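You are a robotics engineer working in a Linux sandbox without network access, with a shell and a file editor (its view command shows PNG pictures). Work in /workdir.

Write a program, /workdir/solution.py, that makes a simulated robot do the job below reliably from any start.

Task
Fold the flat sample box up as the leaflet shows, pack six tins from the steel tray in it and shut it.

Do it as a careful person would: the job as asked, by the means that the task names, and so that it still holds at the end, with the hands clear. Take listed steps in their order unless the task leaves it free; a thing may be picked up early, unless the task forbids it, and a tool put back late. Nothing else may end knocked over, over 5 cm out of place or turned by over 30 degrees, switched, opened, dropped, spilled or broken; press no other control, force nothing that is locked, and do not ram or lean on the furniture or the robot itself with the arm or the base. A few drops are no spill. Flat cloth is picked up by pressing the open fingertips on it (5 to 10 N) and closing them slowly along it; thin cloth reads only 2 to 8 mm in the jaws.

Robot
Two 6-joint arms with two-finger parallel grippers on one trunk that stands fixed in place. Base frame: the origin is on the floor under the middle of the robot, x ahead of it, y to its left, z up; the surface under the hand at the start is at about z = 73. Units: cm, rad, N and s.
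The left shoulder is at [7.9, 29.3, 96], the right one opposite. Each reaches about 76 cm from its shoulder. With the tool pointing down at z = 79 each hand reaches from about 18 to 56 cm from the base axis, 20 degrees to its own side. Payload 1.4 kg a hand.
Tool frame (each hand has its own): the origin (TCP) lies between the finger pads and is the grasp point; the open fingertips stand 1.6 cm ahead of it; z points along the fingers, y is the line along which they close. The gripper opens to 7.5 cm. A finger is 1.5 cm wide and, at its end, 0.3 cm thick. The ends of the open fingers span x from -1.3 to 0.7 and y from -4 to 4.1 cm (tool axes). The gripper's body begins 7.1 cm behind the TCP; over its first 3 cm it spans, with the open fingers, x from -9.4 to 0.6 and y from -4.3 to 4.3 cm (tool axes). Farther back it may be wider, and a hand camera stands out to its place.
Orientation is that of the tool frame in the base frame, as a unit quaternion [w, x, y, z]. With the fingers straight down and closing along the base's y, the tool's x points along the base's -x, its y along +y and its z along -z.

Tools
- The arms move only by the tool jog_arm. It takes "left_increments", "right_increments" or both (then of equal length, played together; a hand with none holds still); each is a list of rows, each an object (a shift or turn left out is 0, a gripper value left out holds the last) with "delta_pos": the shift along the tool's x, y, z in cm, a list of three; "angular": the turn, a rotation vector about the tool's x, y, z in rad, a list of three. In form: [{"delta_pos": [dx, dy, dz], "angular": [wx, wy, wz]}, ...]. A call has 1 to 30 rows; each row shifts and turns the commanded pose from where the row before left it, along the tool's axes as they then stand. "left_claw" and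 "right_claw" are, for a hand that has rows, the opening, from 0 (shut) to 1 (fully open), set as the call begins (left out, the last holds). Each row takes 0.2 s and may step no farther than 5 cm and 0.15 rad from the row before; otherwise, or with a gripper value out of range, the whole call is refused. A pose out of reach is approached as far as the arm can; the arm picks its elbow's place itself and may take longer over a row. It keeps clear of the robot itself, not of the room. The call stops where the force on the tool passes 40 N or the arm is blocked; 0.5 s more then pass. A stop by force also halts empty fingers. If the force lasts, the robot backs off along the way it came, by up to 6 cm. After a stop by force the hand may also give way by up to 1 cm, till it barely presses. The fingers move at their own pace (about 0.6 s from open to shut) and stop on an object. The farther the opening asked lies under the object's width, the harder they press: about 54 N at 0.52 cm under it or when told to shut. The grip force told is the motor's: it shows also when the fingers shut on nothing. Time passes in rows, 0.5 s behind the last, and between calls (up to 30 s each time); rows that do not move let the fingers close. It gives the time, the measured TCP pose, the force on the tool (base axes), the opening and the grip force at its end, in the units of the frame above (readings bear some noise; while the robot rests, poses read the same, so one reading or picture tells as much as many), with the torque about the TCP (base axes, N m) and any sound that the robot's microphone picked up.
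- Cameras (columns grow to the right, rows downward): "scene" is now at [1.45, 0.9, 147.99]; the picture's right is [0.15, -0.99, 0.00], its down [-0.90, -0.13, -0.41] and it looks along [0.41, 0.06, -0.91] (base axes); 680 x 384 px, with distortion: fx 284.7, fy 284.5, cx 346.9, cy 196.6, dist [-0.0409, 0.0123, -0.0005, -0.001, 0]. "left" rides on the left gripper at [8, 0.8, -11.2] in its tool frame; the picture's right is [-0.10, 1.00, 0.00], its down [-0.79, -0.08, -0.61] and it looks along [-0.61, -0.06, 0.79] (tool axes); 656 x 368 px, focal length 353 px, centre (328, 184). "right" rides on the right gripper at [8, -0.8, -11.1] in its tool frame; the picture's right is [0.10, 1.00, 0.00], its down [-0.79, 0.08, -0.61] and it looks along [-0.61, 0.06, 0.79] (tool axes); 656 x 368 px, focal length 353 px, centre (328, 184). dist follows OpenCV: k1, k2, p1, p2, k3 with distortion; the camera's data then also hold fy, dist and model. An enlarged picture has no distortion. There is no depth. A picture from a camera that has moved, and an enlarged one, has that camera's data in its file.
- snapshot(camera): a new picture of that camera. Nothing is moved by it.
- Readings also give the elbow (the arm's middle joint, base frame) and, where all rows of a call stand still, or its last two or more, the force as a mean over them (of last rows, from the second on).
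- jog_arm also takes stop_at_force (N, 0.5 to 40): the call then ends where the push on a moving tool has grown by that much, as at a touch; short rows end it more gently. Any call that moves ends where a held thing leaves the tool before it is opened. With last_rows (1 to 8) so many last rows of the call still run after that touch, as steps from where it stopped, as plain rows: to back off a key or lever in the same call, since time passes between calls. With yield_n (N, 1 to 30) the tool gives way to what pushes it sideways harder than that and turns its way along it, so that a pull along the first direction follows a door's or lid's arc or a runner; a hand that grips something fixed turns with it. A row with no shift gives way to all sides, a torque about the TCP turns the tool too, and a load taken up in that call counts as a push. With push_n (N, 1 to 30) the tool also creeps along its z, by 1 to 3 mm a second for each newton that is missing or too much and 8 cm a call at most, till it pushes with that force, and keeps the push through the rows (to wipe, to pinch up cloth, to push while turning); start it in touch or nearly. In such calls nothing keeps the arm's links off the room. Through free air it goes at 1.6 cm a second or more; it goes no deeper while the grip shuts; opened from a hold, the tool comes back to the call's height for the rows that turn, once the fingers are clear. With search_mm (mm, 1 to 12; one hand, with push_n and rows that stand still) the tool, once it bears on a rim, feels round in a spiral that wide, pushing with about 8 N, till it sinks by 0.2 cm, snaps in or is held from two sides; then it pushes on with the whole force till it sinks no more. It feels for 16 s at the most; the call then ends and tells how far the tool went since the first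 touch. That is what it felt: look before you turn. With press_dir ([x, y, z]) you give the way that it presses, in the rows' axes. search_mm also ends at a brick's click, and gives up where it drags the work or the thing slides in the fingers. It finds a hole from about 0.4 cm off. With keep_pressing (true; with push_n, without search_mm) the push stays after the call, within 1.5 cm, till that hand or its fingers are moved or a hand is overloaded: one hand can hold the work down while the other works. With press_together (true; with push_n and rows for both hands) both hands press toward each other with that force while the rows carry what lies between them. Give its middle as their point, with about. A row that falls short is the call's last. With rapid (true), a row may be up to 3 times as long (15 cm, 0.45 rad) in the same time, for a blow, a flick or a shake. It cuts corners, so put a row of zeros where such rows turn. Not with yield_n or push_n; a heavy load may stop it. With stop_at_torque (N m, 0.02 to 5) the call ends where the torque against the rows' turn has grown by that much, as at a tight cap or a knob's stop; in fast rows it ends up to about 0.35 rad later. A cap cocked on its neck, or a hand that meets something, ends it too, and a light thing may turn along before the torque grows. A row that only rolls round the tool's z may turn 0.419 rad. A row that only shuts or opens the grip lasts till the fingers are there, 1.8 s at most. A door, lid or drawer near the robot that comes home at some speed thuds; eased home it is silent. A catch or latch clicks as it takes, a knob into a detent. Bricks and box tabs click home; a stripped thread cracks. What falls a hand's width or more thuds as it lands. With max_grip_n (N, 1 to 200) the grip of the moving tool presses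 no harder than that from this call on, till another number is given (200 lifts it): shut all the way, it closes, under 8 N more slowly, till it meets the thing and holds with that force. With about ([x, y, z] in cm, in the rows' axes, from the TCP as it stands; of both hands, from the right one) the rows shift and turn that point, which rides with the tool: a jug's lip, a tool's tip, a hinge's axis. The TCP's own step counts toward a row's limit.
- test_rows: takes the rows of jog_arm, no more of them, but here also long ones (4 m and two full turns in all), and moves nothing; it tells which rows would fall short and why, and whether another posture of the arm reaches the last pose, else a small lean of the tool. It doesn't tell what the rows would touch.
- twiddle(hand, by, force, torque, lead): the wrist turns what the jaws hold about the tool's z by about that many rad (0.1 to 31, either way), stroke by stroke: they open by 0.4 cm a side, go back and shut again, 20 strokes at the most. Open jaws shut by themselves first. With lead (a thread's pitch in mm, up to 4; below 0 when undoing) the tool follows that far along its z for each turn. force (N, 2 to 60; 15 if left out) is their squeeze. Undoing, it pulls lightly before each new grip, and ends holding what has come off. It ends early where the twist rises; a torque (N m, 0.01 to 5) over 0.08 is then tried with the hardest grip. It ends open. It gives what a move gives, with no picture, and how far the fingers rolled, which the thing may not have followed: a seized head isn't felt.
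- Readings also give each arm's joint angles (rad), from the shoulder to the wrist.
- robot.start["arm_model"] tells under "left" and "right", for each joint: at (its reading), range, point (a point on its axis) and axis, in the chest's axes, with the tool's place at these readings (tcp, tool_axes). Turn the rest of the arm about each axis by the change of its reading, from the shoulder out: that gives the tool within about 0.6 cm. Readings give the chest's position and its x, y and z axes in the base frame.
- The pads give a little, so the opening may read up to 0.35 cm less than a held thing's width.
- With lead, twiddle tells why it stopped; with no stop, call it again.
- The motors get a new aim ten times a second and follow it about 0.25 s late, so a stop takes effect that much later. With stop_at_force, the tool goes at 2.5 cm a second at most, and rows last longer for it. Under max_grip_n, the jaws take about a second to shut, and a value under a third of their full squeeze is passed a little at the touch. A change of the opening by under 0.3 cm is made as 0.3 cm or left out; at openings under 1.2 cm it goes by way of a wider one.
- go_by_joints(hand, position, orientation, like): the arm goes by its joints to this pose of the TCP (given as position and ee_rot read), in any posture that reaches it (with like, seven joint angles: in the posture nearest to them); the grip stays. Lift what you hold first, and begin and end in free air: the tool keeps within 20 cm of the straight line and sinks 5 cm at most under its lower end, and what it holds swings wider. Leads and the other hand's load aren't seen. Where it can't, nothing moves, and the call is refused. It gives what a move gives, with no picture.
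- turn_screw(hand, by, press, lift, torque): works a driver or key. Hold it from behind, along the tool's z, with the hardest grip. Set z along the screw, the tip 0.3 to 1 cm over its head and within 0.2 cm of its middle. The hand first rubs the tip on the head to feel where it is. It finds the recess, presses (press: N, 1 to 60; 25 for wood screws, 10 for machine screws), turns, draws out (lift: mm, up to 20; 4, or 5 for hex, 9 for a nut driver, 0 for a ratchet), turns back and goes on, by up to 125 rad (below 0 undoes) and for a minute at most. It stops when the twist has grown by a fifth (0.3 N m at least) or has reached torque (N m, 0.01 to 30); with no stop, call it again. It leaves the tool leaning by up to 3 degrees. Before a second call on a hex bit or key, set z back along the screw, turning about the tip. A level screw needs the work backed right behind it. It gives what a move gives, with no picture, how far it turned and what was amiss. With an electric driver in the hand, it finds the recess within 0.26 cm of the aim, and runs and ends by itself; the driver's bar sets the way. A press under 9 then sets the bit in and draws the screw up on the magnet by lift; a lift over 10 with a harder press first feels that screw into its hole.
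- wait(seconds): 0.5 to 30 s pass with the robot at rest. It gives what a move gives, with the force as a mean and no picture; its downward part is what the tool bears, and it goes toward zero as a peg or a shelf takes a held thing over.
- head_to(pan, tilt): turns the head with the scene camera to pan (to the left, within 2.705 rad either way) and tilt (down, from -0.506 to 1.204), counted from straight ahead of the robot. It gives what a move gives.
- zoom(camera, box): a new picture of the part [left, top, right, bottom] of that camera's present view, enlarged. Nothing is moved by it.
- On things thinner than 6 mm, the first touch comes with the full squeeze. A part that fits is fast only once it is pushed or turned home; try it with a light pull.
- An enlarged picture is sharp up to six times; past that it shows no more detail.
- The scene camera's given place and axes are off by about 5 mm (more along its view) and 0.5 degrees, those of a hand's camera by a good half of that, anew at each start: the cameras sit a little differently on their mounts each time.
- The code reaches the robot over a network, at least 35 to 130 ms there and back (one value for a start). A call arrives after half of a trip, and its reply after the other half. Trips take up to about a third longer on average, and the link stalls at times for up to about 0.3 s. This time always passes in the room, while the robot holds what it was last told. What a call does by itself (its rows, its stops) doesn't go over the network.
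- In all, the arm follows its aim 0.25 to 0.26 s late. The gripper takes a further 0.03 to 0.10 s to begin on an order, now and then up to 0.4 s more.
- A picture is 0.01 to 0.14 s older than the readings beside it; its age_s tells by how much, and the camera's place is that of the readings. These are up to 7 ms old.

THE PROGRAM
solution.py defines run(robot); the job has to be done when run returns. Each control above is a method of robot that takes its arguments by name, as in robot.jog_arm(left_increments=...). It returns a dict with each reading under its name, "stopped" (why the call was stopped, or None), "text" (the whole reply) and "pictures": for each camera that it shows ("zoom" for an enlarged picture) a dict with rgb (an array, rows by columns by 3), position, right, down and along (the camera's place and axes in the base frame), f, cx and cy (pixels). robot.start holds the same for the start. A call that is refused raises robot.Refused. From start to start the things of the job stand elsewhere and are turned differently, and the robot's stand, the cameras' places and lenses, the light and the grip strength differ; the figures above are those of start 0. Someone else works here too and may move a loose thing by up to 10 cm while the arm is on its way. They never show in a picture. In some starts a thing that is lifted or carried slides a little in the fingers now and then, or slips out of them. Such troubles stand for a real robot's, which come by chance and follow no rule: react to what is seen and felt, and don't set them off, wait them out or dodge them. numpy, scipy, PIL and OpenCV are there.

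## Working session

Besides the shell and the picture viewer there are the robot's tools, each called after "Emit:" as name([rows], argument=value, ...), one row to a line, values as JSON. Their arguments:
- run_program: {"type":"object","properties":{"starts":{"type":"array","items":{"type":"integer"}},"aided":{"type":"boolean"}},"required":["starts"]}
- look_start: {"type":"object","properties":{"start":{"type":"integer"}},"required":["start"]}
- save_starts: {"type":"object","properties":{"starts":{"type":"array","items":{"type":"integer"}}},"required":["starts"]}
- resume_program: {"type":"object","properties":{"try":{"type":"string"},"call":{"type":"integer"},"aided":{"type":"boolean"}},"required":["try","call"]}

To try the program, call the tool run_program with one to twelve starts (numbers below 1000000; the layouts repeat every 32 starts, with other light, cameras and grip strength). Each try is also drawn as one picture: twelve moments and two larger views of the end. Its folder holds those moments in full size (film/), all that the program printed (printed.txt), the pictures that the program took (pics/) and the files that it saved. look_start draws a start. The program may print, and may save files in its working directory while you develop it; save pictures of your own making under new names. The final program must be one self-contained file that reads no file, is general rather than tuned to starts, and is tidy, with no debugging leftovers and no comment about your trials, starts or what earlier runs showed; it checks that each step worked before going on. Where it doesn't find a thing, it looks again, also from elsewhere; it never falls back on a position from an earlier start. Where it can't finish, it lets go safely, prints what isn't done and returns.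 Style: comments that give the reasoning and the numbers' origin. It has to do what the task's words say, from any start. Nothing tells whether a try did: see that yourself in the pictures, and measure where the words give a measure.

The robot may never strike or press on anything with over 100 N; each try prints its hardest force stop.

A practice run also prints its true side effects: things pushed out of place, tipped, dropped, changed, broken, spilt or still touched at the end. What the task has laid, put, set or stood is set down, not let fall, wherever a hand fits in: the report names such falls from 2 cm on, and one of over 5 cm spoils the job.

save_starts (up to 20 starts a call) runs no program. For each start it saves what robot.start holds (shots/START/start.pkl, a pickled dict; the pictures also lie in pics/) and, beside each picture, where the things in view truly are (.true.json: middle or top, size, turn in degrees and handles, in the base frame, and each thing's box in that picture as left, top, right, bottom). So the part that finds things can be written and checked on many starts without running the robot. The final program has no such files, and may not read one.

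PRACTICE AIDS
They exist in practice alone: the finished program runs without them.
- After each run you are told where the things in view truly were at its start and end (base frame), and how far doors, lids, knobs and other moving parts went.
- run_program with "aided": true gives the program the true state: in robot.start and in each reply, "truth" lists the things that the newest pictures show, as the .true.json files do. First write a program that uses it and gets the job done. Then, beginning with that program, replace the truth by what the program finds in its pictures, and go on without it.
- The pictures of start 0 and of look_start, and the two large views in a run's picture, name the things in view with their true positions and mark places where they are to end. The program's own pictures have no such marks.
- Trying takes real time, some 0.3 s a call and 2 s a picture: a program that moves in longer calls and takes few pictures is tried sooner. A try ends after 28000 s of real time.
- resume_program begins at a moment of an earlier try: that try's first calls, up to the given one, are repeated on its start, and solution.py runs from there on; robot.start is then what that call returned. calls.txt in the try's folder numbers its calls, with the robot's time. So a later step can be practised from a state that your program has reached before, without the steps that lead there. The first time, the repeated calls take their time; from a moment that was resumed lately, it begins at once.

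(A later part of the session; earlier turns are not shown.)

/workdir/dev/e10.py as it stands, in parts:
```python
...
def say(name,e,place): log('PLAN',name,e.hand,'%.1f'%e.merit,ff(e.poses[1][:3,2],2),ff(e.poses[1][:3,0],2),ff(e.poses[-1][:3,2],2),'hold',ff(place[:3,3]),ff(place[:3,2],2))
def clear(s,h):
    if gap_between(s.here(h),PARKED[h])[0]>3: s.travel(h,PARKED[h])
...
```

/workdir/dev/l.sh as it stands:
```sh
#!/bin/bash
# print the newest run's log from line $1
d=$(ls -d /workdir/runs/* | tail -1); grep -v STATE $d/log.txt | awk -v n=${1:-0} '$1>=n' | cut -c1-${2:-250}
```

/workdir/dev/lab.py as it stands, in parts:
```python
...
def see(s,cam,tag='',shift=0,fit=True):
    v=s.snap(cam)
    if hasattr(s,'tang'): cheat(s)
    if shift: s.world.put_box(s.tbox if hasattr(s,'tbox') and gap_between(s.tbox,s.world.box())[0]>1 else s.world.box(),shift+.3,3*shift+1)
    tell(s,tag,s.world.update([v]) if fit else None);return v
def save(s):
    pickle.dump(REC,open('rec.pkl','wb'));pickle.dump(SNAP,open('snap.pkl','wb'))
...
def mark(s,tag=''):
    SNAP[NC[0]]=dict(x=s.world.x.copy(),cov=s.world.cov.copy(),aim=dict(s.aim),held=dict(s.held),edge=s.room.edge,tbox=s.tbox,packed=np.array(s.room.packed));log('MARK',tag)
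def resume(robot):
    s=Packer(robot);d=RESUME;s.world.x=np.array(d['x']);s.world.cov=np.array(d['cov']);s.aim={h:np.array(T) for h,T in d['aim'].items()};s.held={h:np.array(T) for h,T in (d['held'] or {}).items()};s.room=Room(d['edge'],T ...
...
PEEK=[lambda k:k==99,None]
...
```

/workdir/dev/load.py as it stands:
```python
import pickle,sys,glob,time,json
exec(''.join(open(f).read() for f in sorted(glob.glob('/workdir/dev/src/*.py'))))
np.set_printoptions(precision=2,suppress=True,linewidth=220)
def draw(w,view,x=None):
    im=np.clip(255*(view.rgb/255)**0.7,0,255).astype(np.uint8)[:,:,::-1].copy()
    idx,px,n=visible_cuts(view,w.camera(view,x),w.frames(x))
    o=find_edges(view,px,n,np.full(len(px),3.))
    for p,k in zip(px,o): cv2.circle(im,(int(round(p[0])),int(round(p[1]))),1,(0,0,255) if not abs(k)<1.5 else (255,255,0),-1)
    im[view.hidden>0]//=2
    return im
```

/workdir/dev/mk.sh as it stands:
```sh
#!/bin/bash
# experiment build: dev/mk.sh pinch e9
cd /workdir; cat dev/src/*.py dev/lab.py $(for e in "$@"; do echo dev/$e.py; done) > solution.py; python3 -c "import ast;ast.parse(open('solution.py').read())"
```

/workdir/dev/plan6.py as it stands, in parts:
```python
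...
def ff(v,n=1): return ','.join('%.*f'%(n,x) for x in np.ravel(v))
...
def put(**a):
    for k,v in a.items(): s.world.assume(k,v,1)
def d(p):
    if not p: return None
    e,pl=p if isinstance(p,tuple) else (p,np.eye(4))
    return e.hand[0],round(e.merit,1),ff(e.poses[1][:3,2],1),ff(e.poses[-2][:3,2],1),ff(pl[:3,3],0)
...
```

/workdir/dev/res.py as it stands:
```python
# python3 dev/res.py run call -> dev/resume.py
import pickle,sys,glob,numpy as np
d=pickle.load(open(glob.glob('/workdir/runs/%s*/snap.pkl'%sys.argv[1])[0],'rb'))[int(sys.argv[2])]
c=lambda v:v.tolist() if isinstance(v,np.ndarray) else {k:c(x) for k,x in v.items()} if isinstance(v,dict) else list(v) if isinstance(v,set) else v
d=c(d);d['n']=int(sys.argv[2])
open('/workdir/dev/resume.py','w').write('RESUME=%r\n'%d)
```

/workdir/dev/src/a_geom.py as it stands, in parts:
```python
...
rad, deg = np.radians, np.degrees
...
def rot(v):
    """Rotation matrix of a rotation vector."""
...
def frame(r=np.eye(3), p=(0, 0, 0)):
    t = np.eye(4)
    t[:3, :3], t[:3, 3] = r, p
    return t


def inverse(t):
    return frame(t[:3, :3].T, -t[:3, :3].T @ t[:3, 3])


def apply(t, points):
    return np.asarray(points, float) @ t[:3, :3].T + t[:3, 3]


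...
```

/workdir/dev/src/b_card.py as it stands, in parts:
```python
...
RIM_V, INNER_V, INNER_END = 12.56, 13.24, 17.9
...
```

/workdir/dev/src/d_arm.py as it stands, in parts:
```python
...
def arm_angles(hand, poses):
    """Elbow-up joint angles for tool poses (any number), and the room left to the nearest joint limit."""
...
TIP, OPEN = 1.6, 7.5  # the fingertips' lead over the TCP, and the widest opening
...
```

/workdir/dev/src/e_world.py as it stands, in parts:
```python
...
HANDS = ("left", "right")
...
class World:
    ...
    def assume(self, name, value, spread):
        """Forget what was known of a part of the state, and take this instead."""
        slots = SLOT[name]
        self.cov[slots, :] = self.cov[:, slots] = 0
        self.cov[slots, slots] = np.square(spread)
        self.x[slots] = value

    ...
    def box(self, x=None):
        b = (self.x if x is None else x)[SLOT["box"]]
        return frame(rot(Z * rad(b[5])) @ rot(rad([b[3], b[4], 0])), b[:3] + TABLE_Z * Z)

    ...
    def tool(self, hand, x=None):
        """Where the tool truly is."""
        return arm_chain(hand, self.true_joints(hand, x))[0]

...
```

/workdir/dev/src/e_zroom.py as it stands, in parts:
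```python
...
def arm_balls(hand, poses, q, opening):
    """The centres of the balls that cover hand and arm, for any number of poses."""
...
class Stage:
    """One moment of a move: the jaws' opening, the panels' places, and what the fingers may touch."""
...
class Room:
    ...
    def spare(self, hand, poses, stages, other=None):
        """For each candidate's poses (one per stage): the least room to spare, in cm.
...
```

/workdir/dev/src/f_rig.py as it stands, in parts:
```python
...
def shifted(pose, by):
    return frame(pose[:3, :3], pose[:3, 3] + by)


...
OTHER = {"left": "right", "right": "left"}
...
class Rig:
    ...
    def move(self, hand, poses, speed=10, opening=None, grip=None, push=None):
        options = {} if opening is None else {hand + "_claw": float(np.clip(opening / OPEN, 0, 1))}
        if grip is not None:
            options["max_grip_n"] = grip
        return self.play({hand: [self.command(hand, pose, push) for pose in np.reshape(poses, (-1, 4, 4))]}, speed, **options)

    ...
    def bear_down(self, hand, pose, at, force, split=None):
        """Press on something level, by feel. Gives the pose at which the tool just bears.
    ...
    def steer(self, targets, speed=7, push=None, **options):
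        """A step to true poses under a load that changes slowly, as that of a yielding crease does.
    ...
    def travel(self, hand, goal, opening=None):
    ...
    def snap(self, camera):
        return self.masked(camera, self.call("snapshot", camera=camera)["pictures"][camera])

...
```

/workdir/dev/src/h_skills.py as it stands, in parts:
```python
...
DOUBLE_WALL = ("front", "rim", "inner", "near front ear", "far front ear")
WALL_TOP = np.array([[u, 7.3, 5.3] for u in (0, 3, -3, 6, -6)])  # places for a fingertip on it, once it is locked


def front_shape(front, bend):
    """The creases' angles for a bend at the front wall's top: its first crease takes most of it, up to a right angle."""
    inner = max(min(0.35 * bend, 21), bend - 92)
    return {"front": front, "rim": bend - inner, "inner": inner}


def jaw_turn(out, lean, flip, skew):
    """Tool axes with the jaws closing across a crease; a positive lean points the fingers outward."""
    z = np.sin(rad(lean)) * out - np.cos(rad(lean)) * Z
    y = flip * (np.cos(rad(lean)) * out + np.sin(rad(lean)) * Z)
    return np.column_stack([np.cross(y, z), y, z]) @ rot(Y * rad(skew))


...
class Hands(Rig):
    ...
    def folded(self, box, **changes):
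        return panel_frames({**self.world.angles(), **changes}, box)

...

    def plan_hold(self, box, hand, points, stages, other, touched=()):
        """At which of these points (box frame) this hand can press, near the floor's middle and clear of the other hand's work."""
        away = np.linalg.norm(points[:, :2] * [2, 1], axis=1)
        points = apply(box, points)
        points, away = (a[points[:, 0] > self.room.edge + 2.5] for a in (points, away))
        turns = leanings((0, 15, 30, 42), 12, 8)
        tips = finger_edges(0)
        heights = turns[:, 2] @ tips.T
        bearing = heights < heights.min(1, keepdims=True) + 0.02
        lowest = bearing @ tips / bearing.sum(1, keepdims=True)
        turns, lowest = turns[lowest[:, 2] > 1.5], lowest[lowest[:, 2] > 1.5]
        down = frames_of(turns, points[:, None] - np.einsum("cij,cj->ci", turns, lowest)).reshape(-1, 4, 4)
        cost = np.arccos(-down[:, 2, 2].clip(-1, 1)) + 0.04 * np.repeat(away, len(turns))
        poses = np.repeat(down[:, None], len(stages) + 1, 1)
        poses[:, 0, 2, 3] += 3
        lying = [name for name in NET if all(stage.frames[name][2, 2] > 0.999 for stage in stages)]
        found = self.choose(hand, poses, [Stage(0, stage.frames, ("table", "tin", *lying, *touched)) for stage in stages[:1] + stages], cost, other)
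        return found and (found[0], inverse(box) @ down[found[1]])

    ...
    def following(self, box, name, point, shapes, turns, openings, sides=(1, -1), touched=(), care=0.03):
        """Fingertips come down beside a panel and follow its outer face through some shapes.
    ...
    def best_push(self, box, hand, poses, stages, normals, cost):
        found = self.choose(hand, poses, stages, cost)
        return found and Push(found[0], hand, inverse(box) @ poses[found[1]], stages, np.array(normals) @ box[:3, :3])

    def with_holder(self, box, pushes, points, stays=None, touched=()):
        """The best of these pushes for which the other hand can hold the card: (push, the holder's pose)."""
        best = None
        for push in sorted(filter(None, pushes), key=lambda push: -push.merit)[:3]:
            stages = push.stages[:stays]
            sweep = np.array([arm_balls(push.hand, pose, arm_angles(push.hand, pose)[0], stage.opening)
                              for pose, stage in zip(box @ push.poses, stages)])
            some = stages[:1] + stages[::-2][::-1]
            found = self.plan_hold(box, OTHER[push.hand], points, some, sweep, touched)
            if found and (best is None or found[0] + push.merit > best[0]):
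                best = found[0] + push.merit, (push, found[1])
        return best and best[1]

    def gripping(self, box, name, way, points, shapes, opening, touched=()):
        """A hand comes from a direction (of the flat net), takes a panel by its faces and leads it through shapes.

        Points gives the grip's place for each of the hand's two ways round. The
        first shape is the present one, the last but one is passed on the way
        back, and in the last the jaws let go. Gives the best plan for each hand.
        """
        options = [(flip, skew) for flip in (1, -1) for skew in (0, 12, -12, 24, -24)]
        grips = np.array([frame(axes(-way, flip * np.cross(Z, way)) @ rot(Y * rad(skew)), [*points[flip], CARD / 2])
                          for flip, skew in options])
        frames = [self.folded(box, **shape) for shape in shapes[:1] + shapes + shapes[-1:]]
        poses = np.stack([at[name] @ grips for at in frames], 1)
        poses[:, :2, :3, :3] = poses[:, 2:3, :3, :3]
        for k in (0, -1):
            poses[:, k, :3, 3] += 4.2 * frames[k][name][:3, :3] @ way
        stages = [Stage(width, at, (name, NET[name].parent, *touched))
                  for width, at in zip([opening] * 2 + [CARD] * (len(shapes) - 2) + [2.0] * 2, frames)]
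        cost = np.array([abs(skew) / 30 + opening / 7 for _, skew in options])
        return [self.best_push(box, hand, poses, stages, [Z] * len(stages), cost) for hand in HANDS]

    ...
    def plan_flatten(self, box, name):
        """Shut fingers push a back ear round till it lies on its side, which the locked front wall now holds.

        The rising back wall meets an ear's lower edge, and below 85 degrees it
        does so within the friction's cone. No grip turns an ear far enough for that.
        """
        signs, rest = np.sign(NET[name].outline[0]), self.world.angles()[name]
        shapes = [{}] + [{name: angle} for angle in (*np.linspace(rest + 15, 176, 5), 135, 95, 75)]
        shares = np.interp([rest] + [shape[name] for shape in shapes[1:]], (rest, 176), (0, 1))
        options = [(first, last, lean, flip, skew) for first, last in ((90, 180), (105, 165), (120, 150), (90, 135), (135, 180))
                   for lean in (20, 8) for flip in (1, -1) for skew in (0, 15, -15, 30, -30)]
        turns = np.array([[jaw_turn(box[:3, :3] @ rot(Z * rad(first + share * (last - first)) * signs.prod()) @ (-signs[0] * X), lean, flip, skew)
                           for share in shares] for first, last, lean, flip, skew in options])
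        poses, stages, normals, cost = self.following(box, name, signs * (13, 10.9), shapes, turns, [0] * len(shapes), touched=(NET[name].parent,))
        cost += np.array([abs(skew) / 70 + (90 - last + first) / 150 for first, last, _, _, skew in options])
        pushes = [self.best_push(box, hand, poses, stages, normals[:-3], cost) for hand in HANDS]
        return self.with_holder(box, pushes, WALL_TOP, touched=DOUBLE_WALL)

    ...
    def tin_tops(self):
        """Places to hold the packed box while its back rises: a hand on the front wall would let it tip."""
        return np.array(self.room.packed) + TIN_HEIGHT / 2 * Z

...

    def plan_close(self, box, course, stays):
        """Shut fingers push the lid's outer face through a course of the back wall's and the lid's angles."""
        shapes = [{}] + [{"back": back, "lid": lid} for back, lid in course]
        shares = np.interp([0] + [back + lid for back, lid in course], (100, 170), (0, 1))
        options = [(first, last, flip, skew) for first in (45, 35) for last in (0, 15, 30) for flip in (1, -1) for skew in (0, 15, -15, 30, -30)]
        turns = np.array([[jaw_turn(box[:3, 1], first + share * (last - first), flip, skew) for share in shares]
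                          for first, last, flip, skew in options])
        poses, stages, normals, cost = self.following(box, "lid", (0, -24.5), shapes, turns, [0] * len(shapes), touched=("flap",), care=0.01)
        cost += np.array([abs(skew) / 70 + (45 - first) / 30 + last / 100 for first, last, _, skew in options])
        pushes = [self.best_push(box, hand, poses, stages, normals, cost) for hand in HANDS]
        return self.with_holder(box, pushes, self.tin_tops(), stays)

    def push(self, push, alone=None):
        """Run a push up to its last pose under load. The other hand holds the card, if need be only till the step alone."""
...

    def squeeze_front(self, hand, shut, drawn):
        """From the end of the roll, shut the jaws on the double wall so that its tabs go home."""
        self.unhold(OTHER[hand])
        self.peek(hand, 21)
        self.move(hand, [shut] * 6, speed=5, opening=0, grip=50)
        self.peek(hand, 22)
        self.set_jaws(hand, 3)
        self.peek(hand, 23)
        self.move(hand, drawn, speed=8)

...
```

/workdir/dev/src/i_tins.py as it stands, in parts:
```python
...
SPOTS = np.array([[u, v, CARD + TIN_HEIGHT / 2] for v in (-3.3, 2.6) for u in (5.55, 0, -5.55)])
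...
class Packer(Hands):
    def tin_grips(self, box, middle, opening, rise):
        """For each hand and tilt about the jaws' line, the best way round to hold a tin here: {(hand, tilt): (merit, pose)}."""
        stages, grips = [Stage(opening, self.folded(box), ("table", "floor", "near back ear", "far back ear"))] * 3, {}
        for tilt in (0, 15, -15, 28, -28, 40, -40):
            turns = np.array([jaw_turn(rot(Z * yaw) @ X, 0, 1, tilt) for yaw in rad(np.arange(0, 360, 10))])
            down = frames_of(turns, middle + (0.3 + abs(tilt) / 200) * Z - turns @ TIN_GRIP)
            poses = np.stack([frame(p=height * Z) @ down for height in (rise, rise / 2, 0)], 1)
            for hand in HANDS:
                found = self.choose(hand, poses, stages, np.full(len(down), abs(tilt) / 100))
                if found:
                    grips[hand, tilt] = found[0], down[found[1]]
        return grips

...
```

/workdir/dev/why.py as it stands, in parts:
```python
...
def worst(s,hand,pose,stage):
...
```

Emit:
resume_program(try="045_start10", call=697, aided=true)

```text
start 10: the program crashed; ended at 1097 s after 100 calls; force stops 0; side effects: sample tin3 is still touched; picture: runs/047_start10/film.png
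truly, at the start (base frame, cm): flat sample box middle [38.3, -23.4, 73.1], turned -177.0 degrees; tin middle [41.4, 8.4, 74.5], turned 61.0 degrees; flat sample box inside top [38.3, -23.5, 73.3], turned -177.0 degrees; tin middle [51.5, 12.2, 74.5], turned 38.0 degrees; tin middle [37.7, 18.5, 74.5], turned 130.0 degrees; tin middle [48.3, 5.3, 74.5], turned 15.0 degrees; tin middle [44.6, 15.3, 74.5], turned 84.0 degrees; tin middle [34.5, 11.6, 74.5], turned 107.0 degrees; flat sample box front wall middle [37.8, -13.3, 73.1], turned to -0.0 degrees (shut 90.0, open 0.0); flat sample box wall top middle [37.7, -10.5, 73.1], turned to -0.0 degrees (shut 90.0, open 0.0); flat sample box inner wall middle [37.5, -7.7, 73.1], turned to -0.0 degrees (shut 90.0, open 0.0); flat sample box right front ear middle [25.7, -13.8, 73.1], turned to -0.0 degrees (shut 90.0, open 0.0); flat sample box right side middle [26.2, -24.0, 73.1], turned to 0.0 degrees (shut 90.0, open 0.0); flat sample box left front ear middle [49.9, -12.5, 73.1], turned to -0.0 degrees (shut 90.0, open 0.0); flat sample box left side middle [50.4, -22.8, 73.1], turned to 0.0 degrees (shut 90.0, open 0.0); flat sample box back wall middle [38.8, -33.5, 73.1], turned to -0.0 degrees (shut 90.0, open 0.0)
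truly, at the end (base frame, cm): flat sample box middle [39.4, -26.7, 73.1], turned -177.0 degrees; tin middle [44.2, -29.9, 74.4], turned 60.0 degrees; flat sample box inside top [39.4, -26.8, 73.3], turned -177.0 degrees; tin middle [39.5, -29.7, 74.4], turned -28.0 degrees; tin middle [34.0, -30.1, 74.4], turned 96.0 degrees; tin middle [44.1, -23.6, 74.4], turned 25.0 degrees; tin middle [39.5, -24.2, 74.4], turned -49.0 degrees; tin middle [33.6, -24.2, 74.4], turned -2.0 degrees; flat sample box inner wall middle [39.1, -19.7, 75.7], turned to 92.9 degrees (shut 90.0, open 0.0); flat sample box wall top middle [39.1, -19.3, 78.1], turned to 86.2 degrees (shut 90.0, open 0.0); flat sample box front wall middle [39.1, -19.0, 75.6], turned to 89.4 degrees (shut 90.0, open 0.0); flat sample box lid flap middle [40.7, -52.3, 79.4], turned to 95.1 degrees (shut 90.0, open 0.0); flat sample box lid middle [40.4, -46.1, 75.7], turned to 6.2 degrees (shut 90.0, open 0.0); flat sample box right side middle [29.8, -27.1, 75.6], turned to 89.0 degrees (shut 90.0, open 0.0); flat sample box left side middle [49.1, -26.2, 75.6], turned to 88.9 degrees (shut 90.0, open 0.0); flat sample box right lid wing middle [31.3, -46.3, 77.6], turned to 92.7 degrees (shut 90.0, open 0.0)
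truly, parts that move: flat sample box front wall turns from 90 (shut) to 0 (open) degrees: -0 at the start, -0 to 89.4 on the way, 89.4 at the end; flat sample box wall top turns from 90 (shut) to 0 (open) degrees: -0 at the start, -0 to 86.3 on the way, 86.2 at the end; flat sample box inner wall turns from 90 (shut) to 0 (open) degrees: -0 at the start, -0 to 92.9 on the way, 92.9 at the end; flat sample box right front ear turns from 90 (shut) to 0 (open) degrees: -0 at the start, -0 to 89.6 on the way, 89.6 at the end; flat sample box right side turns from 90 (shut) to 0 (open) degrees: 0 at the start, 0 to 89 on the way, 89 at the end; flat sample box left front ear turns from 90 (shut) to 0 (open) degrees: -0 at the start, -0 to -0 on the way, -0 at the end; flat sample box left side turns from 90 (shut) to 0 (open) degrees: 0 at the start, 0 to 89 on the way, 88.9 at the end; flat sample box back wall turns from 90 (shut) to 0 (open) degrees: -0 at the start, -0 to -0 on the way, -0 at the end
Traceback (most recent call last):
  File "solution.py", line 1704, in run
    try: main(robot,S)
         ~~~~^^^^^^^^^
  File "solution.py", line 1800, in main
    lid(s)
    ~~~^^^
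  File "solution.py", line 1791, in lid
    assert s.world.angles()['back']+s.world.angles()['lid']>10
           ^^^^^^^^^^^^^^^^^^^^^^^^^^^^^^^^^^^^^^^^^^^^^^^^^^^
AssertionError
```

```bash
cd /workdir; dev/l.sh 772 230 | sed "s/ front ear/F/g;s/ back ear/B/g;s/'//g;s/: /=/g;s/, / /g;s/\(front\|rim\|inner\|nearF\|farF\|near\|far\)=[0-9.]* \?//g" | grep -v "LOOK check" | cut -c1-170
```

```text
772 r tip -6.1,2.7,7.6 z 0.25,0.03,-0.97 e -0.5,0.1,0.1 F -3,-1,-2 M 0.02,-0.08,0.07 w 4.48 43
774 r tip -5.9,2.7,4.7 z 0.25,0.03,-0.97 e -0.3,0.1,0.2 F -0,-0,3 M 0.02,0.08,0.04 w 4.48 43
775 r tip -5.6,2.5,1.9 z 0.25,0.03,-0.97 e -0.3,0.1,0.2 F -1,0,3 M 0.01,-0.03,0.00 w 4.48 43
776 r tip -5.6,2.6,0.9 z 0.26,0.03,-0.97 e -0.4,0.0,0.1 F -1,-0,2 M -0.03,0.06,0.02 w 4.48 42
777 r tip -5.6,2.6,0.9 z 0.26,0.03,-0.97 e -0.4,0.1,0.1 F -1,0,1 M 0.01,0.01,0.03 w 5.06 0
778 r tip -6.0,2.6,7.3 z 0.26,0.03,-0.97 e -0.5,0.0,-0.2 F 0,-1,-3 M -0.00,-0.08,0.06 w 5.06 0
778 NOTE packed -5.6,2.6,1.4
779 LOOK free True 68/83 box 38.9,-26.3,0.0,0.0,0.0,3.0 true 39.4,-26.7,3.0 {(90 89.4) (87 86.3) (93 92.9) flap=(96 None) (89 89.0) (90 None) farB=(82 Non
779 NOTE all [4.7,-3.8 -0.0,-3.3 -5.5,-3.3 4.9,3.0 0.1,2.9 -5.7,2.7]
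779 MARK packed
779 PLAN lift right 0.4 0.00,-0.10,-0.99 -1.00,0.00,0.00 -0.00,-0.33,-0.95 hold -0.6,3.0,4.1 0.23,-0.45,-0.87
780 r tip -8.3,-19.1,24.4 z -0.00,-0.00,-1.00 e -0.4,0.3,-0.0 F -3,2,-3 M -0.03,0.00,-0.05 w 5.06 0
781 l tip -0.3,2.5,5.7 z 0.23,-0.44,-0.87 e -0.1,0.2,-0.1 F -6,10,0 M -0.01,0.02,0.03 w 0.0 38
783 l tip -0.2,2.6,3.2 z 0.23,-0.45,-0.87 e -0.0,0.2,0.0 F 0,-3,1 M 0.06,0.07,0.04 w 0.0 38
784 l tip -0.3,2.4,2.8 z 0.23,-0.45,-0.86 e 0.0,0.1,0.3 F -3,7,3 M 0.04,0.07,0.02 w 0.0 38
785 l tip -0.0,2.2,2.6 z 0.23,-0.46,-0.86 e 0.2,-0.0,0.7 F -1,3,6 M 0.05,0.07,0.01 w 0.0 38
786 l tip -0.6,2.5,1.8 z 0.21,-0.45,-0.87 e 3.1,-4.1,4.4 F -1,-0,18 M 0.04,-0.16,0.06 w 0.0 37
787 r tip -0.3,-26.1,6.2 z 0.01,-0.09,-1.00 e -0.2,0.1,0.0 F -5,4,1 M 0.04,-0.04,-0.06 w 2.98 0
789 r tip -0.2,-26.6,2.2 z 0.01,-0.09,-1.00 e -0.2,0.1,0.2 F -2,1,4 M 0.07,0.06,-0.02 w 2.98 0
790 r tip -0.2,-27.0,2.1 z 0.00,-0.12,-0.99 e -0.2,-0.3,0.1 F -1,-2,1 M 0.00,0.05,0.00 w 0.22 29
791 PEEK 39.4,-26.7,3.0 {flap=96.7 far wing=94.2}
792 r tip -0.1,-19.1,15.7 z 0.00,-0.80,-0.61 e -0.1,-0.1,0.1 F -2,-2,-1 M 0.05,-0.00,0.07 w 0.26 28
793 PEEK 39.4,-26.7,3.0 {flap=88.5 lid=22.1 far wing=94.2}
794 r tip -0.3,-26.2,6.4 z 0.01,-0.35,-0.94 e -0.3,-0.3,0.1 F -5,2,2 M -0.09,0.22,-0.13 w 0.26 29
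795 r tip -0.3,-25.9,6.3 z 0.01,-0.34,-0.94 e -0.3,-0.1,0.1 F -1,-0,1 M -0.06,-0.02,0.01 w 2.05 0
796 r tip -0.4,-24.6,10.1 z -0.00,-0.33,-0.94 e -0.3,-0.1,-0.2 F 5,-1,-2 M -0.04,-0.04,0.03 w 2.05 0
797 LOOK free False 18/44 box 39.0,-26.4,0.0,0.0,0.0,3.1 true 39.4,-26.7,3.0 {(90 89.4) (87 86.2) (93 92.9) lid=(6 6.2) flap=(95 95.1) (89 88.9) (90 None) far b
797 MARK lifted
```

```bash
cd /workdir; python3 dev/res.py 047 797; cat > dev/e18.py <<'E'
def main(robot,S):
    s=resume(robot);S.append(s);PEEK[0]=lambda k:True;PEEK[1]='scene'
    s.world.assume('back',8.5,1)
    e,place2=s.plan_close(s.world.box(),[(30,10),(50,10),(70,10),(88,12),(90,30),(90,45),(88,60),(83,76),(83,85),(88,92)],7);say('close',e,place2)
    poses=s.push(e,7);mark(s,'pushed');h=e.hand
    s.peek(h,1);s.snap(h)
    P=s.bear_down(h,poses[-1],apply(poses[-1],TIP*Z),12);s.peek(h,1);mark(s,'pressed')
    s.move(h,[P,shifted(P,6*Z)],speed=6);see(s,h,'free',0.3)
    clear(s,'left');clear(s,'right');see(s,'scene','free');mark(s,'end')
E
dev/mk.sh resume e10 e18
```

```text
(no output)
```

Emit:
resume_program(try="047_start10", call=797, aided=true)

```text
start 10: the program crashed; ended at 1133 s after 36 calls; force stops 0; side effects: sample box lid is still touched; picture: runs/048_start10/film.png
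truly, at the start (base frame, cm): flat sample box middle [38.3, -23.4, 73.1], turned -177.0 degrees; tin middle [41.4, 8.4, 74.5], turned 61.0 degrees; flat sample box inside top [38.3, -23.5, 73.3], turned -177.0 degrees; tin middle [51.5, 12.2, 74.5], turned 38.0 degrees; tin middle [37.7, 18.5, 74.5], turned 130.0 degrees; tin middle [48.3, 5.3, 74.5], turned 15.0 degrees; tin middle [44.6, 15.3, 74.5], turned 84.0 degrees; tin middle [34.5, 11.6, 74.5], turned 107.0 degrees; flat sample box front wall middle [37.8, -13.3, 73.1], turned to -0.0 degrees (shut 90.0, open 0.0); flat sample box wall top middle [37.7, -10.5, 73.1], turned to -0.0 degrees (shut 90.0, open 0.0); flat sample box inner wall middle [37.5, -7.7, 73.1], turned to -0.0 degrees (shut 90.0, open 0.0); flat sample box right front ear middle [25.7, -13.8, 73.1], turned to -0.0 degrees (shut 90.0, open 0.0); flat sample box right side middle [26.2, -24.0, 73.1], turned to 0.0 degrees (shut 90.0, open 0.0); flat sample box left front ear middle [49.9, -12.5, 73.1], turned to -0.0 degrees (shut 90.0, open 0.0); flat sample box left side middle [50.4, -22.8, 73.1], turned to 0.0 degrees (shut 90.0, open 0.0); flat sample box back wall middle [38.8, -33.5, 73.1], turned to -0.0 degrees (shut 90.0, open 0.0)
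truly, at the end (base frame, cm): flat sample box middle [37.8, -12.4, 73.1], turned -179.0 degrees; tin middle [42.7, -16.3, 74.4], turned 59.0 degrees; flat sample box inside top [37.8, -12.6, 73.3], turned -179.0 degrees; tin middle [37.9, -16.2, 74.4], turned -32.0 degrees; tin middle [32.1, -16.2, 74.4], turned 98.0 degrees; tin middle [42.7, -9.6, 74.4], turned 20.0 degrees; tin middle [38.1, -10.4, 74.4], turned -51.0 degrees; tin middle [32.0, -10.2, 74.4], turned -3.0 degrees; flat sample box back wall middle [38.0, -20.2, 75.6], turned to 87.2 degrees (shut 90.0, open 0.0); flat sample box lid middle [37.9, -18.7, 85.0], turned to 15.6 degrees (shut 90.0, open 0.0); flat sample box left back ear middle [44.9, -19.6, 75.6], turned to 90.0 degrees (shut 90.0, open 0.0); flat sample box left lid wing middle [47.0, -16.6, 84.9], turned to 94.1 degrees (shut 90.0, open 0.0); flat sample box right lid wing middle [28.4, -17.0, 84.9], turned to 81.6 degrees (shut 90.0, open 0.0); flat sample box right side middle [28.1, -12.6, 75.6], turned to 89.0 degrees (shut 90.0, open 0.0); flat sample box left side middle [47.5, -12.2, 75.6], turned to 89.0 degrees (shut 90.0, open 0.0); flat sample box lid flap middle [37.9, -15.1, 91.6], turned to 88.1 degrees (shut 90.0, open 0.0)
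truly, parts that move: flat sample box front wall turns from 90 (shut) to 0 (open) degrees: -0 at the start, -0 to 89.4 on the way, 89.4 at the end; flat sample box wall top turns from 90 (shut) to 0 (open) degrees: -0 at the start, -0 to 86.3 on the way, 86.2 at the end; flat sample box inner wall turns from 90 (shut) to 0 (open) degrees: -0 at the start, -0 to 92.9 on the way, 92.9 at the end; flat sample box right front ear turns from 90 (shut) to 0 (open) degrees: -0 at the start, -0 to 89.6 on the way, 89.6 at the end; flat sample box right side turns from 90 (shut) to 0 (open) degrees: 0 at the start, 0 to 89 on the way, 89 at the end; flat sample box left front ear turns from 90 (shut) to 0 (open) degrees: -0 at the start, -0 to -0 on the way, -0 at the end; flat sample box left side turns from 90 (shut) to 0 (open) degrees: 0 at the start, 0 to 89 on the way, 89 at the end; flat sample box back wall turns from 90 (shut) to 0 (open) degrees: -0 at the start, -0 to 90.6 on the way, 87.2 at the end
Traceback (most recent call last):
  File "solution.py", line 1704, in run
    try: main(robot,S)
         ~~~~^^^^^^^^^
  File "solution.py", line 1750, in main
    P=s.bear_down(h,poses[-1],apply(poses[-1],TIP*Z),12);s.peek(h,1);mark(s,'pressed')
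  File "solution.py", line 951, in bear_down
    raise Trouble("nothing to press on")
<run_path>.Trouble: nothing to press on
```

```bash
cd /workdir; dev/l.sh 772 330 | sed "s/ front ear/F/g;s/ back ear/B/g;s/'//g;s/: /=/g;s/, / /g" | grep -v "LOOK check" | cut -c1-200
```

```text
797 PLAN close right 0.2 0.50,0.61,-0.61 -0.87,0.35,-0.35 0.50,-0.00,-0.87 hold 0.2,3.6,4.1 0.30,-0.60,-0.74
798 r tip -2.2,-28.0,5.3 z 0.49,0.61,-0.62 e -0.5,0.2,0.3 F -1,2,1 M 0.03,0.09,-0.01 w 0.0 16
800 r tip -0.4,-26.1,1.0 z 0.50,0.61,-0.62 e -0.4,-0.0,0.1 F -1,-2,1 M -0.04,0.04,0.03 w 0.0 15
801 r tip 0.0,-22.0,8.7 z 0.49,0.61,-0.62 e -0.4,-0.1,-0.6 F 3,-8,-1 M 0.00,0.06,0.03 w 0.0 16
802 PEEK 39.4,-26.6,3.0 {flap=94.8 inner=92.9 rim=86.2 front=89.4 lid=14.6 near=89.0 near wing=92.7 far=89.0 far wing=94.2 nearB=91.4 farB=83.4}
803 r tip 0.0,-17.3,14.1 z 0.50,0.61,-0.61 e -0.3,-0.2,-0.5 F 1,-4,-1 M -0.08,-0.01,0.04 w 0.0 16
804 PEEK 39.4,-26.6,3.0 {flap=94.8 inner=92.9 rim=86.2 front=89.4 lid=18.1 near=89.0 near wing=92.7 far=89.0 far wing=94.2 nearB=91.4 back=43.7}
805 r tip -0.1,-11.9,16.7 z 0.50,0.61,-0.61 e -0.3,-0.2,-0.2 F 3,-6,-1 M -0.08,0.03,0.02 w 0.0 16
806 PEEK 39.4,-26.6,3.0 {flap=94.8 inner=92.9 rim=86.2 front=89.4 lid=17.8 near=89.0 near wing=92.7 far=89.0 back=64.5 far wing=94.2 nearB=91.4}
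807 r tip -0.1,-6.0,17.3 z 0.50,0.63,-0.60 e -0.3,0.1,0.1 F 3,-5,-1 M 0.02,0.02,0.04 w 0.0 16
808 PEEK 39.4,-26.6,3.0 {flap=94.8 inner=92.9 rim=86.2 front=89.4 lid=17.7 near=89.0 near wing=92.7 far=89.0 back=85.1 far wing=94.2 nearB=91.4}
809 r tip 0.9,-3.5,15.5 z 0.53,0.41,-0.75 e 0.5,-1.1,-0.0 F 2,-9,4 M -0.03,0.05,0.03 w 0.0 16
810 r tip 0.7,-3.3,15.4 z 0.53,0.41,-0.74 e 1.2,-2.1,-0.2 F -2,-7,2 M -0.22,-0.02,-0.12 w 0.0 15
811 PEEK 39.4,-26.6,3.0 {inner=92.9 flap=94.8 rim=86.2 front=89.4 lid=23.3 near=89.0 far wing=94.2 far=89.0 back=90.6 near wing=91.0 farB=90.4}
812 l tip -0.0,2.5,5.1 z 0.23,-0.44,-0.87 e 0.0,0.3,-0.4 F -0,2,-3 M -0.06,-0.07,-0.06 w 0.0 38
813 l tip -5.1,65.0,24.1 z -0.00,0.00,-1.00 e 0.1,0.3,-0.3 F 2,1,1 M 0.05,-0.02,-0.02 w 0.0 37
814 r tip -0.3,0.7,13.8 z 0.49,0.34,-0.80 e -0.3,0.1,-0.0 F -2,-1,-1 M 0.07,-0.00,0.03 w 0.0 16
815 PEEK 38.3,-18.7,15.0 {lid=15.8 flap=88.1 near wing=81.6 far wing=94.1 back=84.5 nearB=91.4 farB=89.9 near=89.0}
816 r tip -0.0,2.0,12.0 z 0.50,0.21,-0.84 e -0.3,0.0,0.1 F 1,-2,3 M 0.04,0.08,0.08 w 0.0 15
817 PEEK 38.3,-18.7,15.0 {lid=17.3 flap=88.1 near wing=81.6 back=90.5 far wing=94.1 farB=90.0 near=89.0 rim=86.2}
818 r tip 0.1,2.7,9.8 z 0.50,0.11,-0.86 e -0.1,0.0,0.2 F 0,-2,4 M 0.07,0.12,0.05 w 0.0 16
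819 PEEK 38.2,-17.9,14.0 {lid=22.9 back=90.5 flap=88.1 near wing=81.6 far wing=94.1 farB=90.1 near=89.0 rim=86.2}
820 r tip -0.1,3.3,8.0 z 0.50,0.02,-0.87 e -0.2,0.0,0.2 F -1,-1,2 M 0.08,0.05,0.09 w 0.0 16
821 PEEK 37.8,-15.3,8.0 {lid=18.9 back=90.5 farB=90.1 near wing=81.6 far wing=94.1 flap=88.1 near=89.0 far=89.0}
822 r tip -0.1,4.1,5.4 z 0.50,-0.01,-0.87 e -0.3,0.1,0.0 F -0,-1,4 M 0.01,0.10,0.03 w 0.0 16
823 PEEK 37.9,-12.7,2.0 {back=86.7 lid=16.6 farB=90.1 far wing=94.1 near wing=81.6 flap=88.1 near=89.0 far=89.0}
823 MARK pushed
824 PEEK 37.9,-12.6,2.0 {back=86.7 lid=16.6 farB=90.1 far wing=94.1 near wing=81.6 flap=88.1 near=89.0 far=89.0}
826 r tip -0.3,4.1,5.4 z 0.50,-0.01,-0.87 e -0.3,-0.0,-0.1 F 4,-1,-2 M 0.04,-0.03,0.02 w 0.0 16
827 r tip -0.4,4.0,5.3 z 0.50,-0.01,-0.87 e -0.4,-0.1,0.0 F 2,-0,2 M 0.02,0.05,0.07 w 0.0 16
828 r tip -0.3,4.0,5.2 z 0.50,-0.01,-0.87 e -0.3,-0.1,0.1 F -0,-1,3 M 0.01,0.08,0.02 w 0.0 16
829 r tip -0.4,4.1,4.9 z 0.50,-0.00,-0.87 e -0.3,-0.0,0.0 F -0,-1,4 M -0.02,0.07,0.07 w 0.0 16
830 r tip -0.4,4.1,4.7 z 0.50,-0.00,-0.87 e -0.3,-0.0,0.1 F -0,-2,4 M 0.07,0.09,0.01 w 0.0 16
831 r tip -0.3,4.1,4.6 z 0.50,-0.00,-0.87 e -0.2,0.0,0.1 F 3,-1,2 M 0.05,0.11,0.02 w 0.0 17
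832 r tip -0.3,4.1,4.4 z 0.50,-0.00,-0.87 e -0.3,0.0,0.1 F -2,-1,3 M 0.03,0.08,0.06 w 0.0 16
833 r tip -0.3,4.2,4.2 z 0.50,-0.00,-0.87 e -0.3,0.1,0.1 F 0,-2,2 M 0.06,0.13,0.02 w 0.0 16
```

```bash
cd /workdir/runs/048_start10; ls pics/*.png | tr '\n' ' '; ls film | tr '\n' ' '; python3 - <<'E'
from PIL import Image
import glob
f=sorted(glob.glob('pics/*scene.png'))[3:7]
ims=[Image.open(x).crop((250,40,600,330)).resize((700,580)) for x in f]
W=Image.new('RGB',(1400,1160))
for i,m in enumerate(ims): W.paste(m,((i%2)*700,(i//2)*580))
W.save('/tmp/m.png')
E
```

```text
pics/869_right.png pics/871_right.png pics/874_scene.png pics/876_scene.png pics/878_scene.png pics/880_scene.png pics/883_scene.png pics/887_scene.png pics/889_scene.png pics/891_scene.png pics/893_scene.png pics/895_scene.png pics/896_scene.png pics/897_right.png 00_934s.png 01_984s.png 02_1091s.png 03_1105s.png 04_1107s.png 05_1111s.png 06_1113s.png 07_1123s.png 08_1124s.png 09_1125s.png 10_1126s.png 11_1133s.png 
```

View /tmp/m.png

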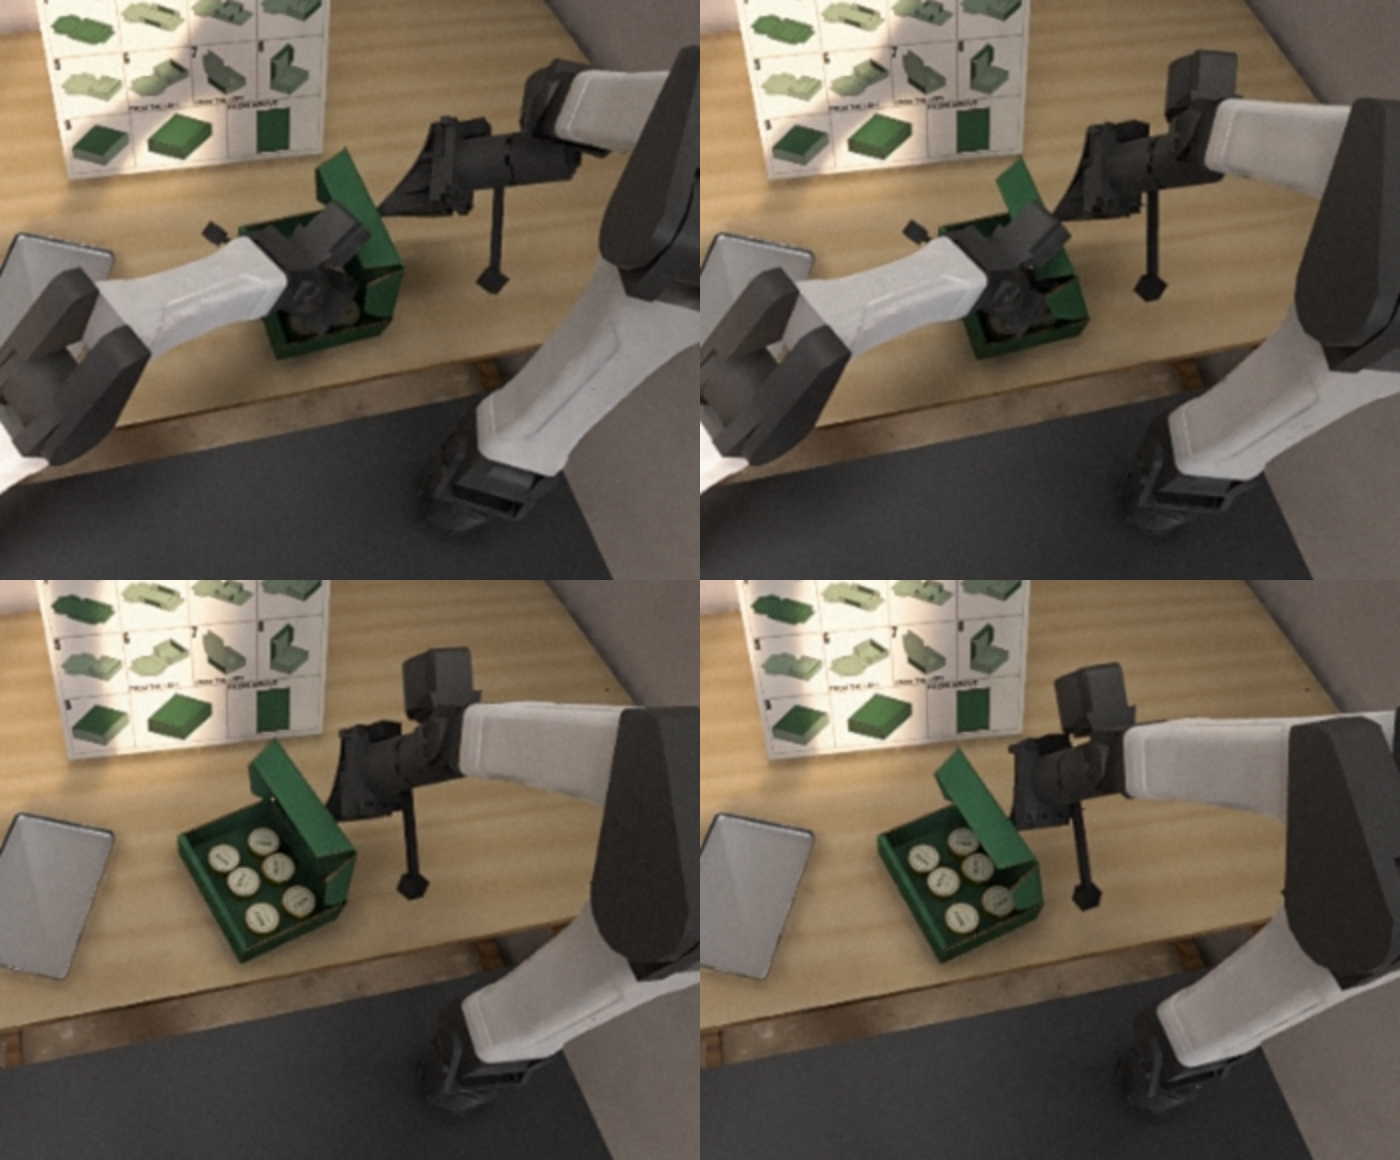

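```bash
cd /workdir
python3 - <<'E'
p='dev/src/h_skills.py';t=open(p).read()
a=t.index("    def plan_close(");b=t.index("    def squeeze_front(")
t=t[:a]+'''    def lid_pushes(self, box, lever, course, back_off=0):
        """Shut fingers push the lid, so far from its crease, through a course of the back wall's and the lid's angles."""
        shapes = [{}] + [{"back": back, "lid": lid} for back, lid in course]
        shares = np.interp([0] + [back + lid for back, lid in course], (100, 170), (0, 1))
        options = [(first, last, flip, skew) for first in (45, 35) for last in (0, 15, 30) for flip in (1, -1) for skew in (0, 15, -15, 30, -30)]
        turns = np.array([[jaw_turn(box[:3, 1], first + share * (last - first), flip, skew) for share in shares]
                          for first, last, flip, skew in options])
        poses, stages, normals, cost = self.following(box, "lid", (0, -RIM_V - lever), shapes, turns, [0] * len(shapes), touched=("flap",), care=0.01)
        cost += np.array([abs(skew) / 70 + (45 - first) / 30 + last / 100 for first, last, _, skew in options])
        return [self.best_push(box, hand, poses, stages, normals[:len(normals) - back_off], cost) for hand in HANDS]

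    def plan_raise(self, box):
        """The back wall has the longer lever, so it yields while the lid's crease only springs by 17 degrees."""
        back = self.world.angles()["back"]
        course = [(angle, 16) for angle in np.linspace(back + 18, 78, 4)] + [(56, 8), (30, 0)]
        return self.with_holder(box, self.lid_pushes(box, 12, course, 2), self.tin_tops())

    def plan_close(self, box):
        """The lid comes down against a hand on the front wall, which then tucks the flap in behind that wall."""
        angles = self.world.angles()
        course = [(back, angles["lid"] + lid) for back, lid in zip(np.linspace(angles["back"] + 12, 89, 3), (5, 11, 17))]
        course = [(back, min(lid, 50)) for back, lid in course]
        course += [(90, (course[-1][1] + 52) / 2), (90, 52), (90, 62), (90, 71), (90, 79), (90, 90)]
        return self.with_holder(box, self.lid_pushes(box, 10, course), WALL_TOP, DOUBLE_WALL + ("flap",), TUCK)

    def lead(self, push, steps):
        """Take a push through some of its steps."""
        hand, box = push.hand, self.world.box()
        for k in steps:
            pose, normal = box @ push.poses[k], box[:3, :3] @ push.normals[k]
            for _ in range(2):
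                self.steer({hand: pose}, **{hand + "_claw": push.stages[k].opening / OPEN}, max_grip_n=30)
                lag = (apply(pose, TIP * Z) - apply(self.world.tool(hand), TIP * Z)) @ normal
                if lag < (0.35 if k == steps[-1] else 0.8):
                    break
            self.peek(hand, k)

    def push(self, push, last=None):
        """Run a push up to its last pose under load, or up to the one before last."""
        hand = push.hand
        self.travel(hand, self.world.box() @ push.poses[0], push.stages[0].opening)
        self.check(hand)
        poses = self.world.box() @ push.poses
        self.move(hand, poses[:2], speed=7)
        self.lead(push, range(len(push.normals))[2:last])
        return poses

'''+t[b:]
a=t.index("    def with_holder(");b=t.index("    def gripping(")
t=t[:a]+'''    def with_holder(self, box, pushes, points, touched=(), moves=()):
        """The best of these pushes for which the other hand can hold the card: (push, the holder's pose)."""
        best = None
        for push in sorted(filter(None, pushes), key=lambda push: -push.merit)[:3]:
            sweep = np.array([arm_balls(push.hand, pose, arm_angles(push.hand, pose)[0], stage.opening)
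                              for pose, stage in zip(box @ push.poses, push.stages)])
            still = push.stages[:len(push.stages) - len(moves)]
            found = self.plan_hold(box, OTHER[push.hand], points, still[:1] + still[::-2][::-1] + push.stages[len(still):], sweep, touched, moves)
            if found and (best is None or found[0] + push.merit > best[0]):
                best = found[0] + push.merit, (push, found[1])
        return best and best[1]

'''+t[b:]
t=t.replace("def plan_hold(self, box, hand, points, stages, other, touched=()):","def plan_hold(self, box, hand, points, stages, other, touched=(), moves=()):")
t=t.replace('''        poses[:, 0, 2, 3] += 3
        lying''','''        poses[:, 0, 2, 3] += 3
        poses[:, len(stages) + 1 - len(moves):, :3, 3] += np.reshape(moves, (-1, 3)) @ box[:3, :3].T
        lying''')
t=t.replace("WALL_TOP, touched=DOUBLE_WALL)","WALL_TOP, DOUBLE_WALL)")
t=t.replace('''

def front_shape(front, bend):''','''
# From there, the fingertip's shifts while the lid shuts: out of the flap's way, against it, and away.
TUCK = np.array([[0, 2.0, 1.3], [0, -1.2, 1.3], [0, -1.2, 1.3], [0, 2.5, 1.8]])


def front_shape(front, bend):''').replace("once it is locked\n\n# From","once it is locked\n# From")
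open(p,'w').write(t)
E
cat > dev/plan9.py <<'E'
from plan6 import *
s.room.packed=list(SPOTS)
for x,y,yaw in ((39.4,-26.7,3),(40,-22.5,6),(42,-20,10),(42,-14,10)):
    B=frame(rot(Z*rad(yaw)),[x,y,73]);print(x,y,yaw)
    put(back=8.5,lid=6);print('raise',d(s.plan_raise(B)))
    put(back=38,lid=6);p=s.plan_close(B);print('close',d(p),p and ff(p[1][:3,2],2))
E
python3 dev/plan9.py
```

```text
39.4 -26.7 3
raise ('r', np.float64(-0.0), '0.5,0.6,-0.6', '0.5,0.6,-0.6', '-1,3,4')
close None None
40 -22.5 6
raise ('r', np.float64(0.0), '0.5,0.6,-0.6', '0.5,0.6,-0.6', '0,3,4')
close None None
42 -20 10
raise ('r', np.float64(0.0), '0.5,0.6,-0.6', '0.5,0.6,-0.6', '-0,3,4')
close None None
42 -14 10
raise ('r', np.float64(0.1), '0.3,0.7,-0.7', '0.3,0.7,-0.7', '0,2,4')
close None None
```

```bash
cd /workdir; cat > dev/plan9.py <<'E'
from plan6 import *
s.room.packed=list(SPOTS)
B=frame(rot(Z*rad(3)),[39.4,-26.7,73]);put(back=38,lid=6)
old=s.choose
def choose(hand,poses,stages,cost,other=None,batch=250):
    r=old(hand,poses,stages,cost,other,batch)
    q,room=arm_angles(hand,poses);ok=np.flatnonzero(room.min(1)>0.05);print(hand,len(poses),'reach',len(ok),r)
    if other is not None and len(ok):
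        sp=np.array([s.room.spare(hand,poses[ok][:,[j]],[st]) for j,st in enumerate(stages)]).T
        so=np.array([s.room.spare(hand,poses[ok][:,[j]],[Stage(0,s.folded(frame(p=[99,0,0])))],other) for j,st in enumerate(stages)]).T
        for i in np.argsort(-np.minimum(sp.min(1),so.min(1)))[:4]:
            j=sp[i].argmin();T=inverse(B)@poses[ok[i],1];print('  ',ff(apply(T,TIP*Z)),ff(T[:3,2]),ff(T[:3,0]),'|',ff(sp[i]),'|',ff(so[i]),worst(s,hand,poses[ok[i],j],stages[j]))
    return r
s.choose=choose
s.plan_close(B)
E
python3 dev/plan9.py
```

```text
left 60 reach 0 None
right 60 reach 9 (np.float64(-0.14701860947689793), np.int64(4))
left 1380 reach 139 None
   -6.3,6.8,5.6 0.3,-0.6,-0.7 -0.8,-0.6,0.2 | 1.4,0.9,0.9,0.9,0.9,0.9,0.8,0.2,-0.7,0.9 | -0.1,-0.1,-0.1,-0.1,-0.1,-0.1,0.8,-0.8,-0.8,0.9 [(-0.7, 'lid', [0.4, 0.3, 1.0]), (0.97, 'plate', [8.1, -12.4, 0.0])]
   3.0,7.1,5.5 -0.0,-0.7,-0.7 -1.0,0.1,0.0 | 2.8,2.4,2.4,2.4,2.4,2.4,4.0,0.6,-0.5,3.3 | -0.2,0.5,0.5,0.5,0.5,0.5,1.9,-1.0,-1.0,2.2 [(-0.49, 'lid', [-1.9, 0.3, -1.0]), (1.43, 'far wing', [-4.3, -2.1, -1.0])]
   -6.3,6.9,5.7 -0.0,-0.7,-0.7 -0.7,-0.5,0.5 | 4.2,2.6,2.6,2.6,2.6,2.6,3.2,0.3,-0.6,3.2 | -0.5,0.0,0.0,0.0,0.0,0.0,1.4,-1.2,-1.2,1.8 [(-0.61, 'lid', [0.5, 0.9, 1.0]), (1.84, 'near wing', [0.4, 0.3, 1.0])]
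   -3.3,6.8,5.6 0.3,-0.6,-0.7 -0.8,-0.6,0.2 | 4.2,3.9,3.9,3.9,3.9,2.7,3.8,0.2,-0.7,2.9 | -1.0,-0.6,-0.6,-0.6,-0.6,-0.6,1.6,-1.5,-1.5,1.8 [(-0.7, 'lid', [0.4, 0.3, 1.0]), (3.41, 'near wing', [-0.2, -4.3, 1.0])]
```

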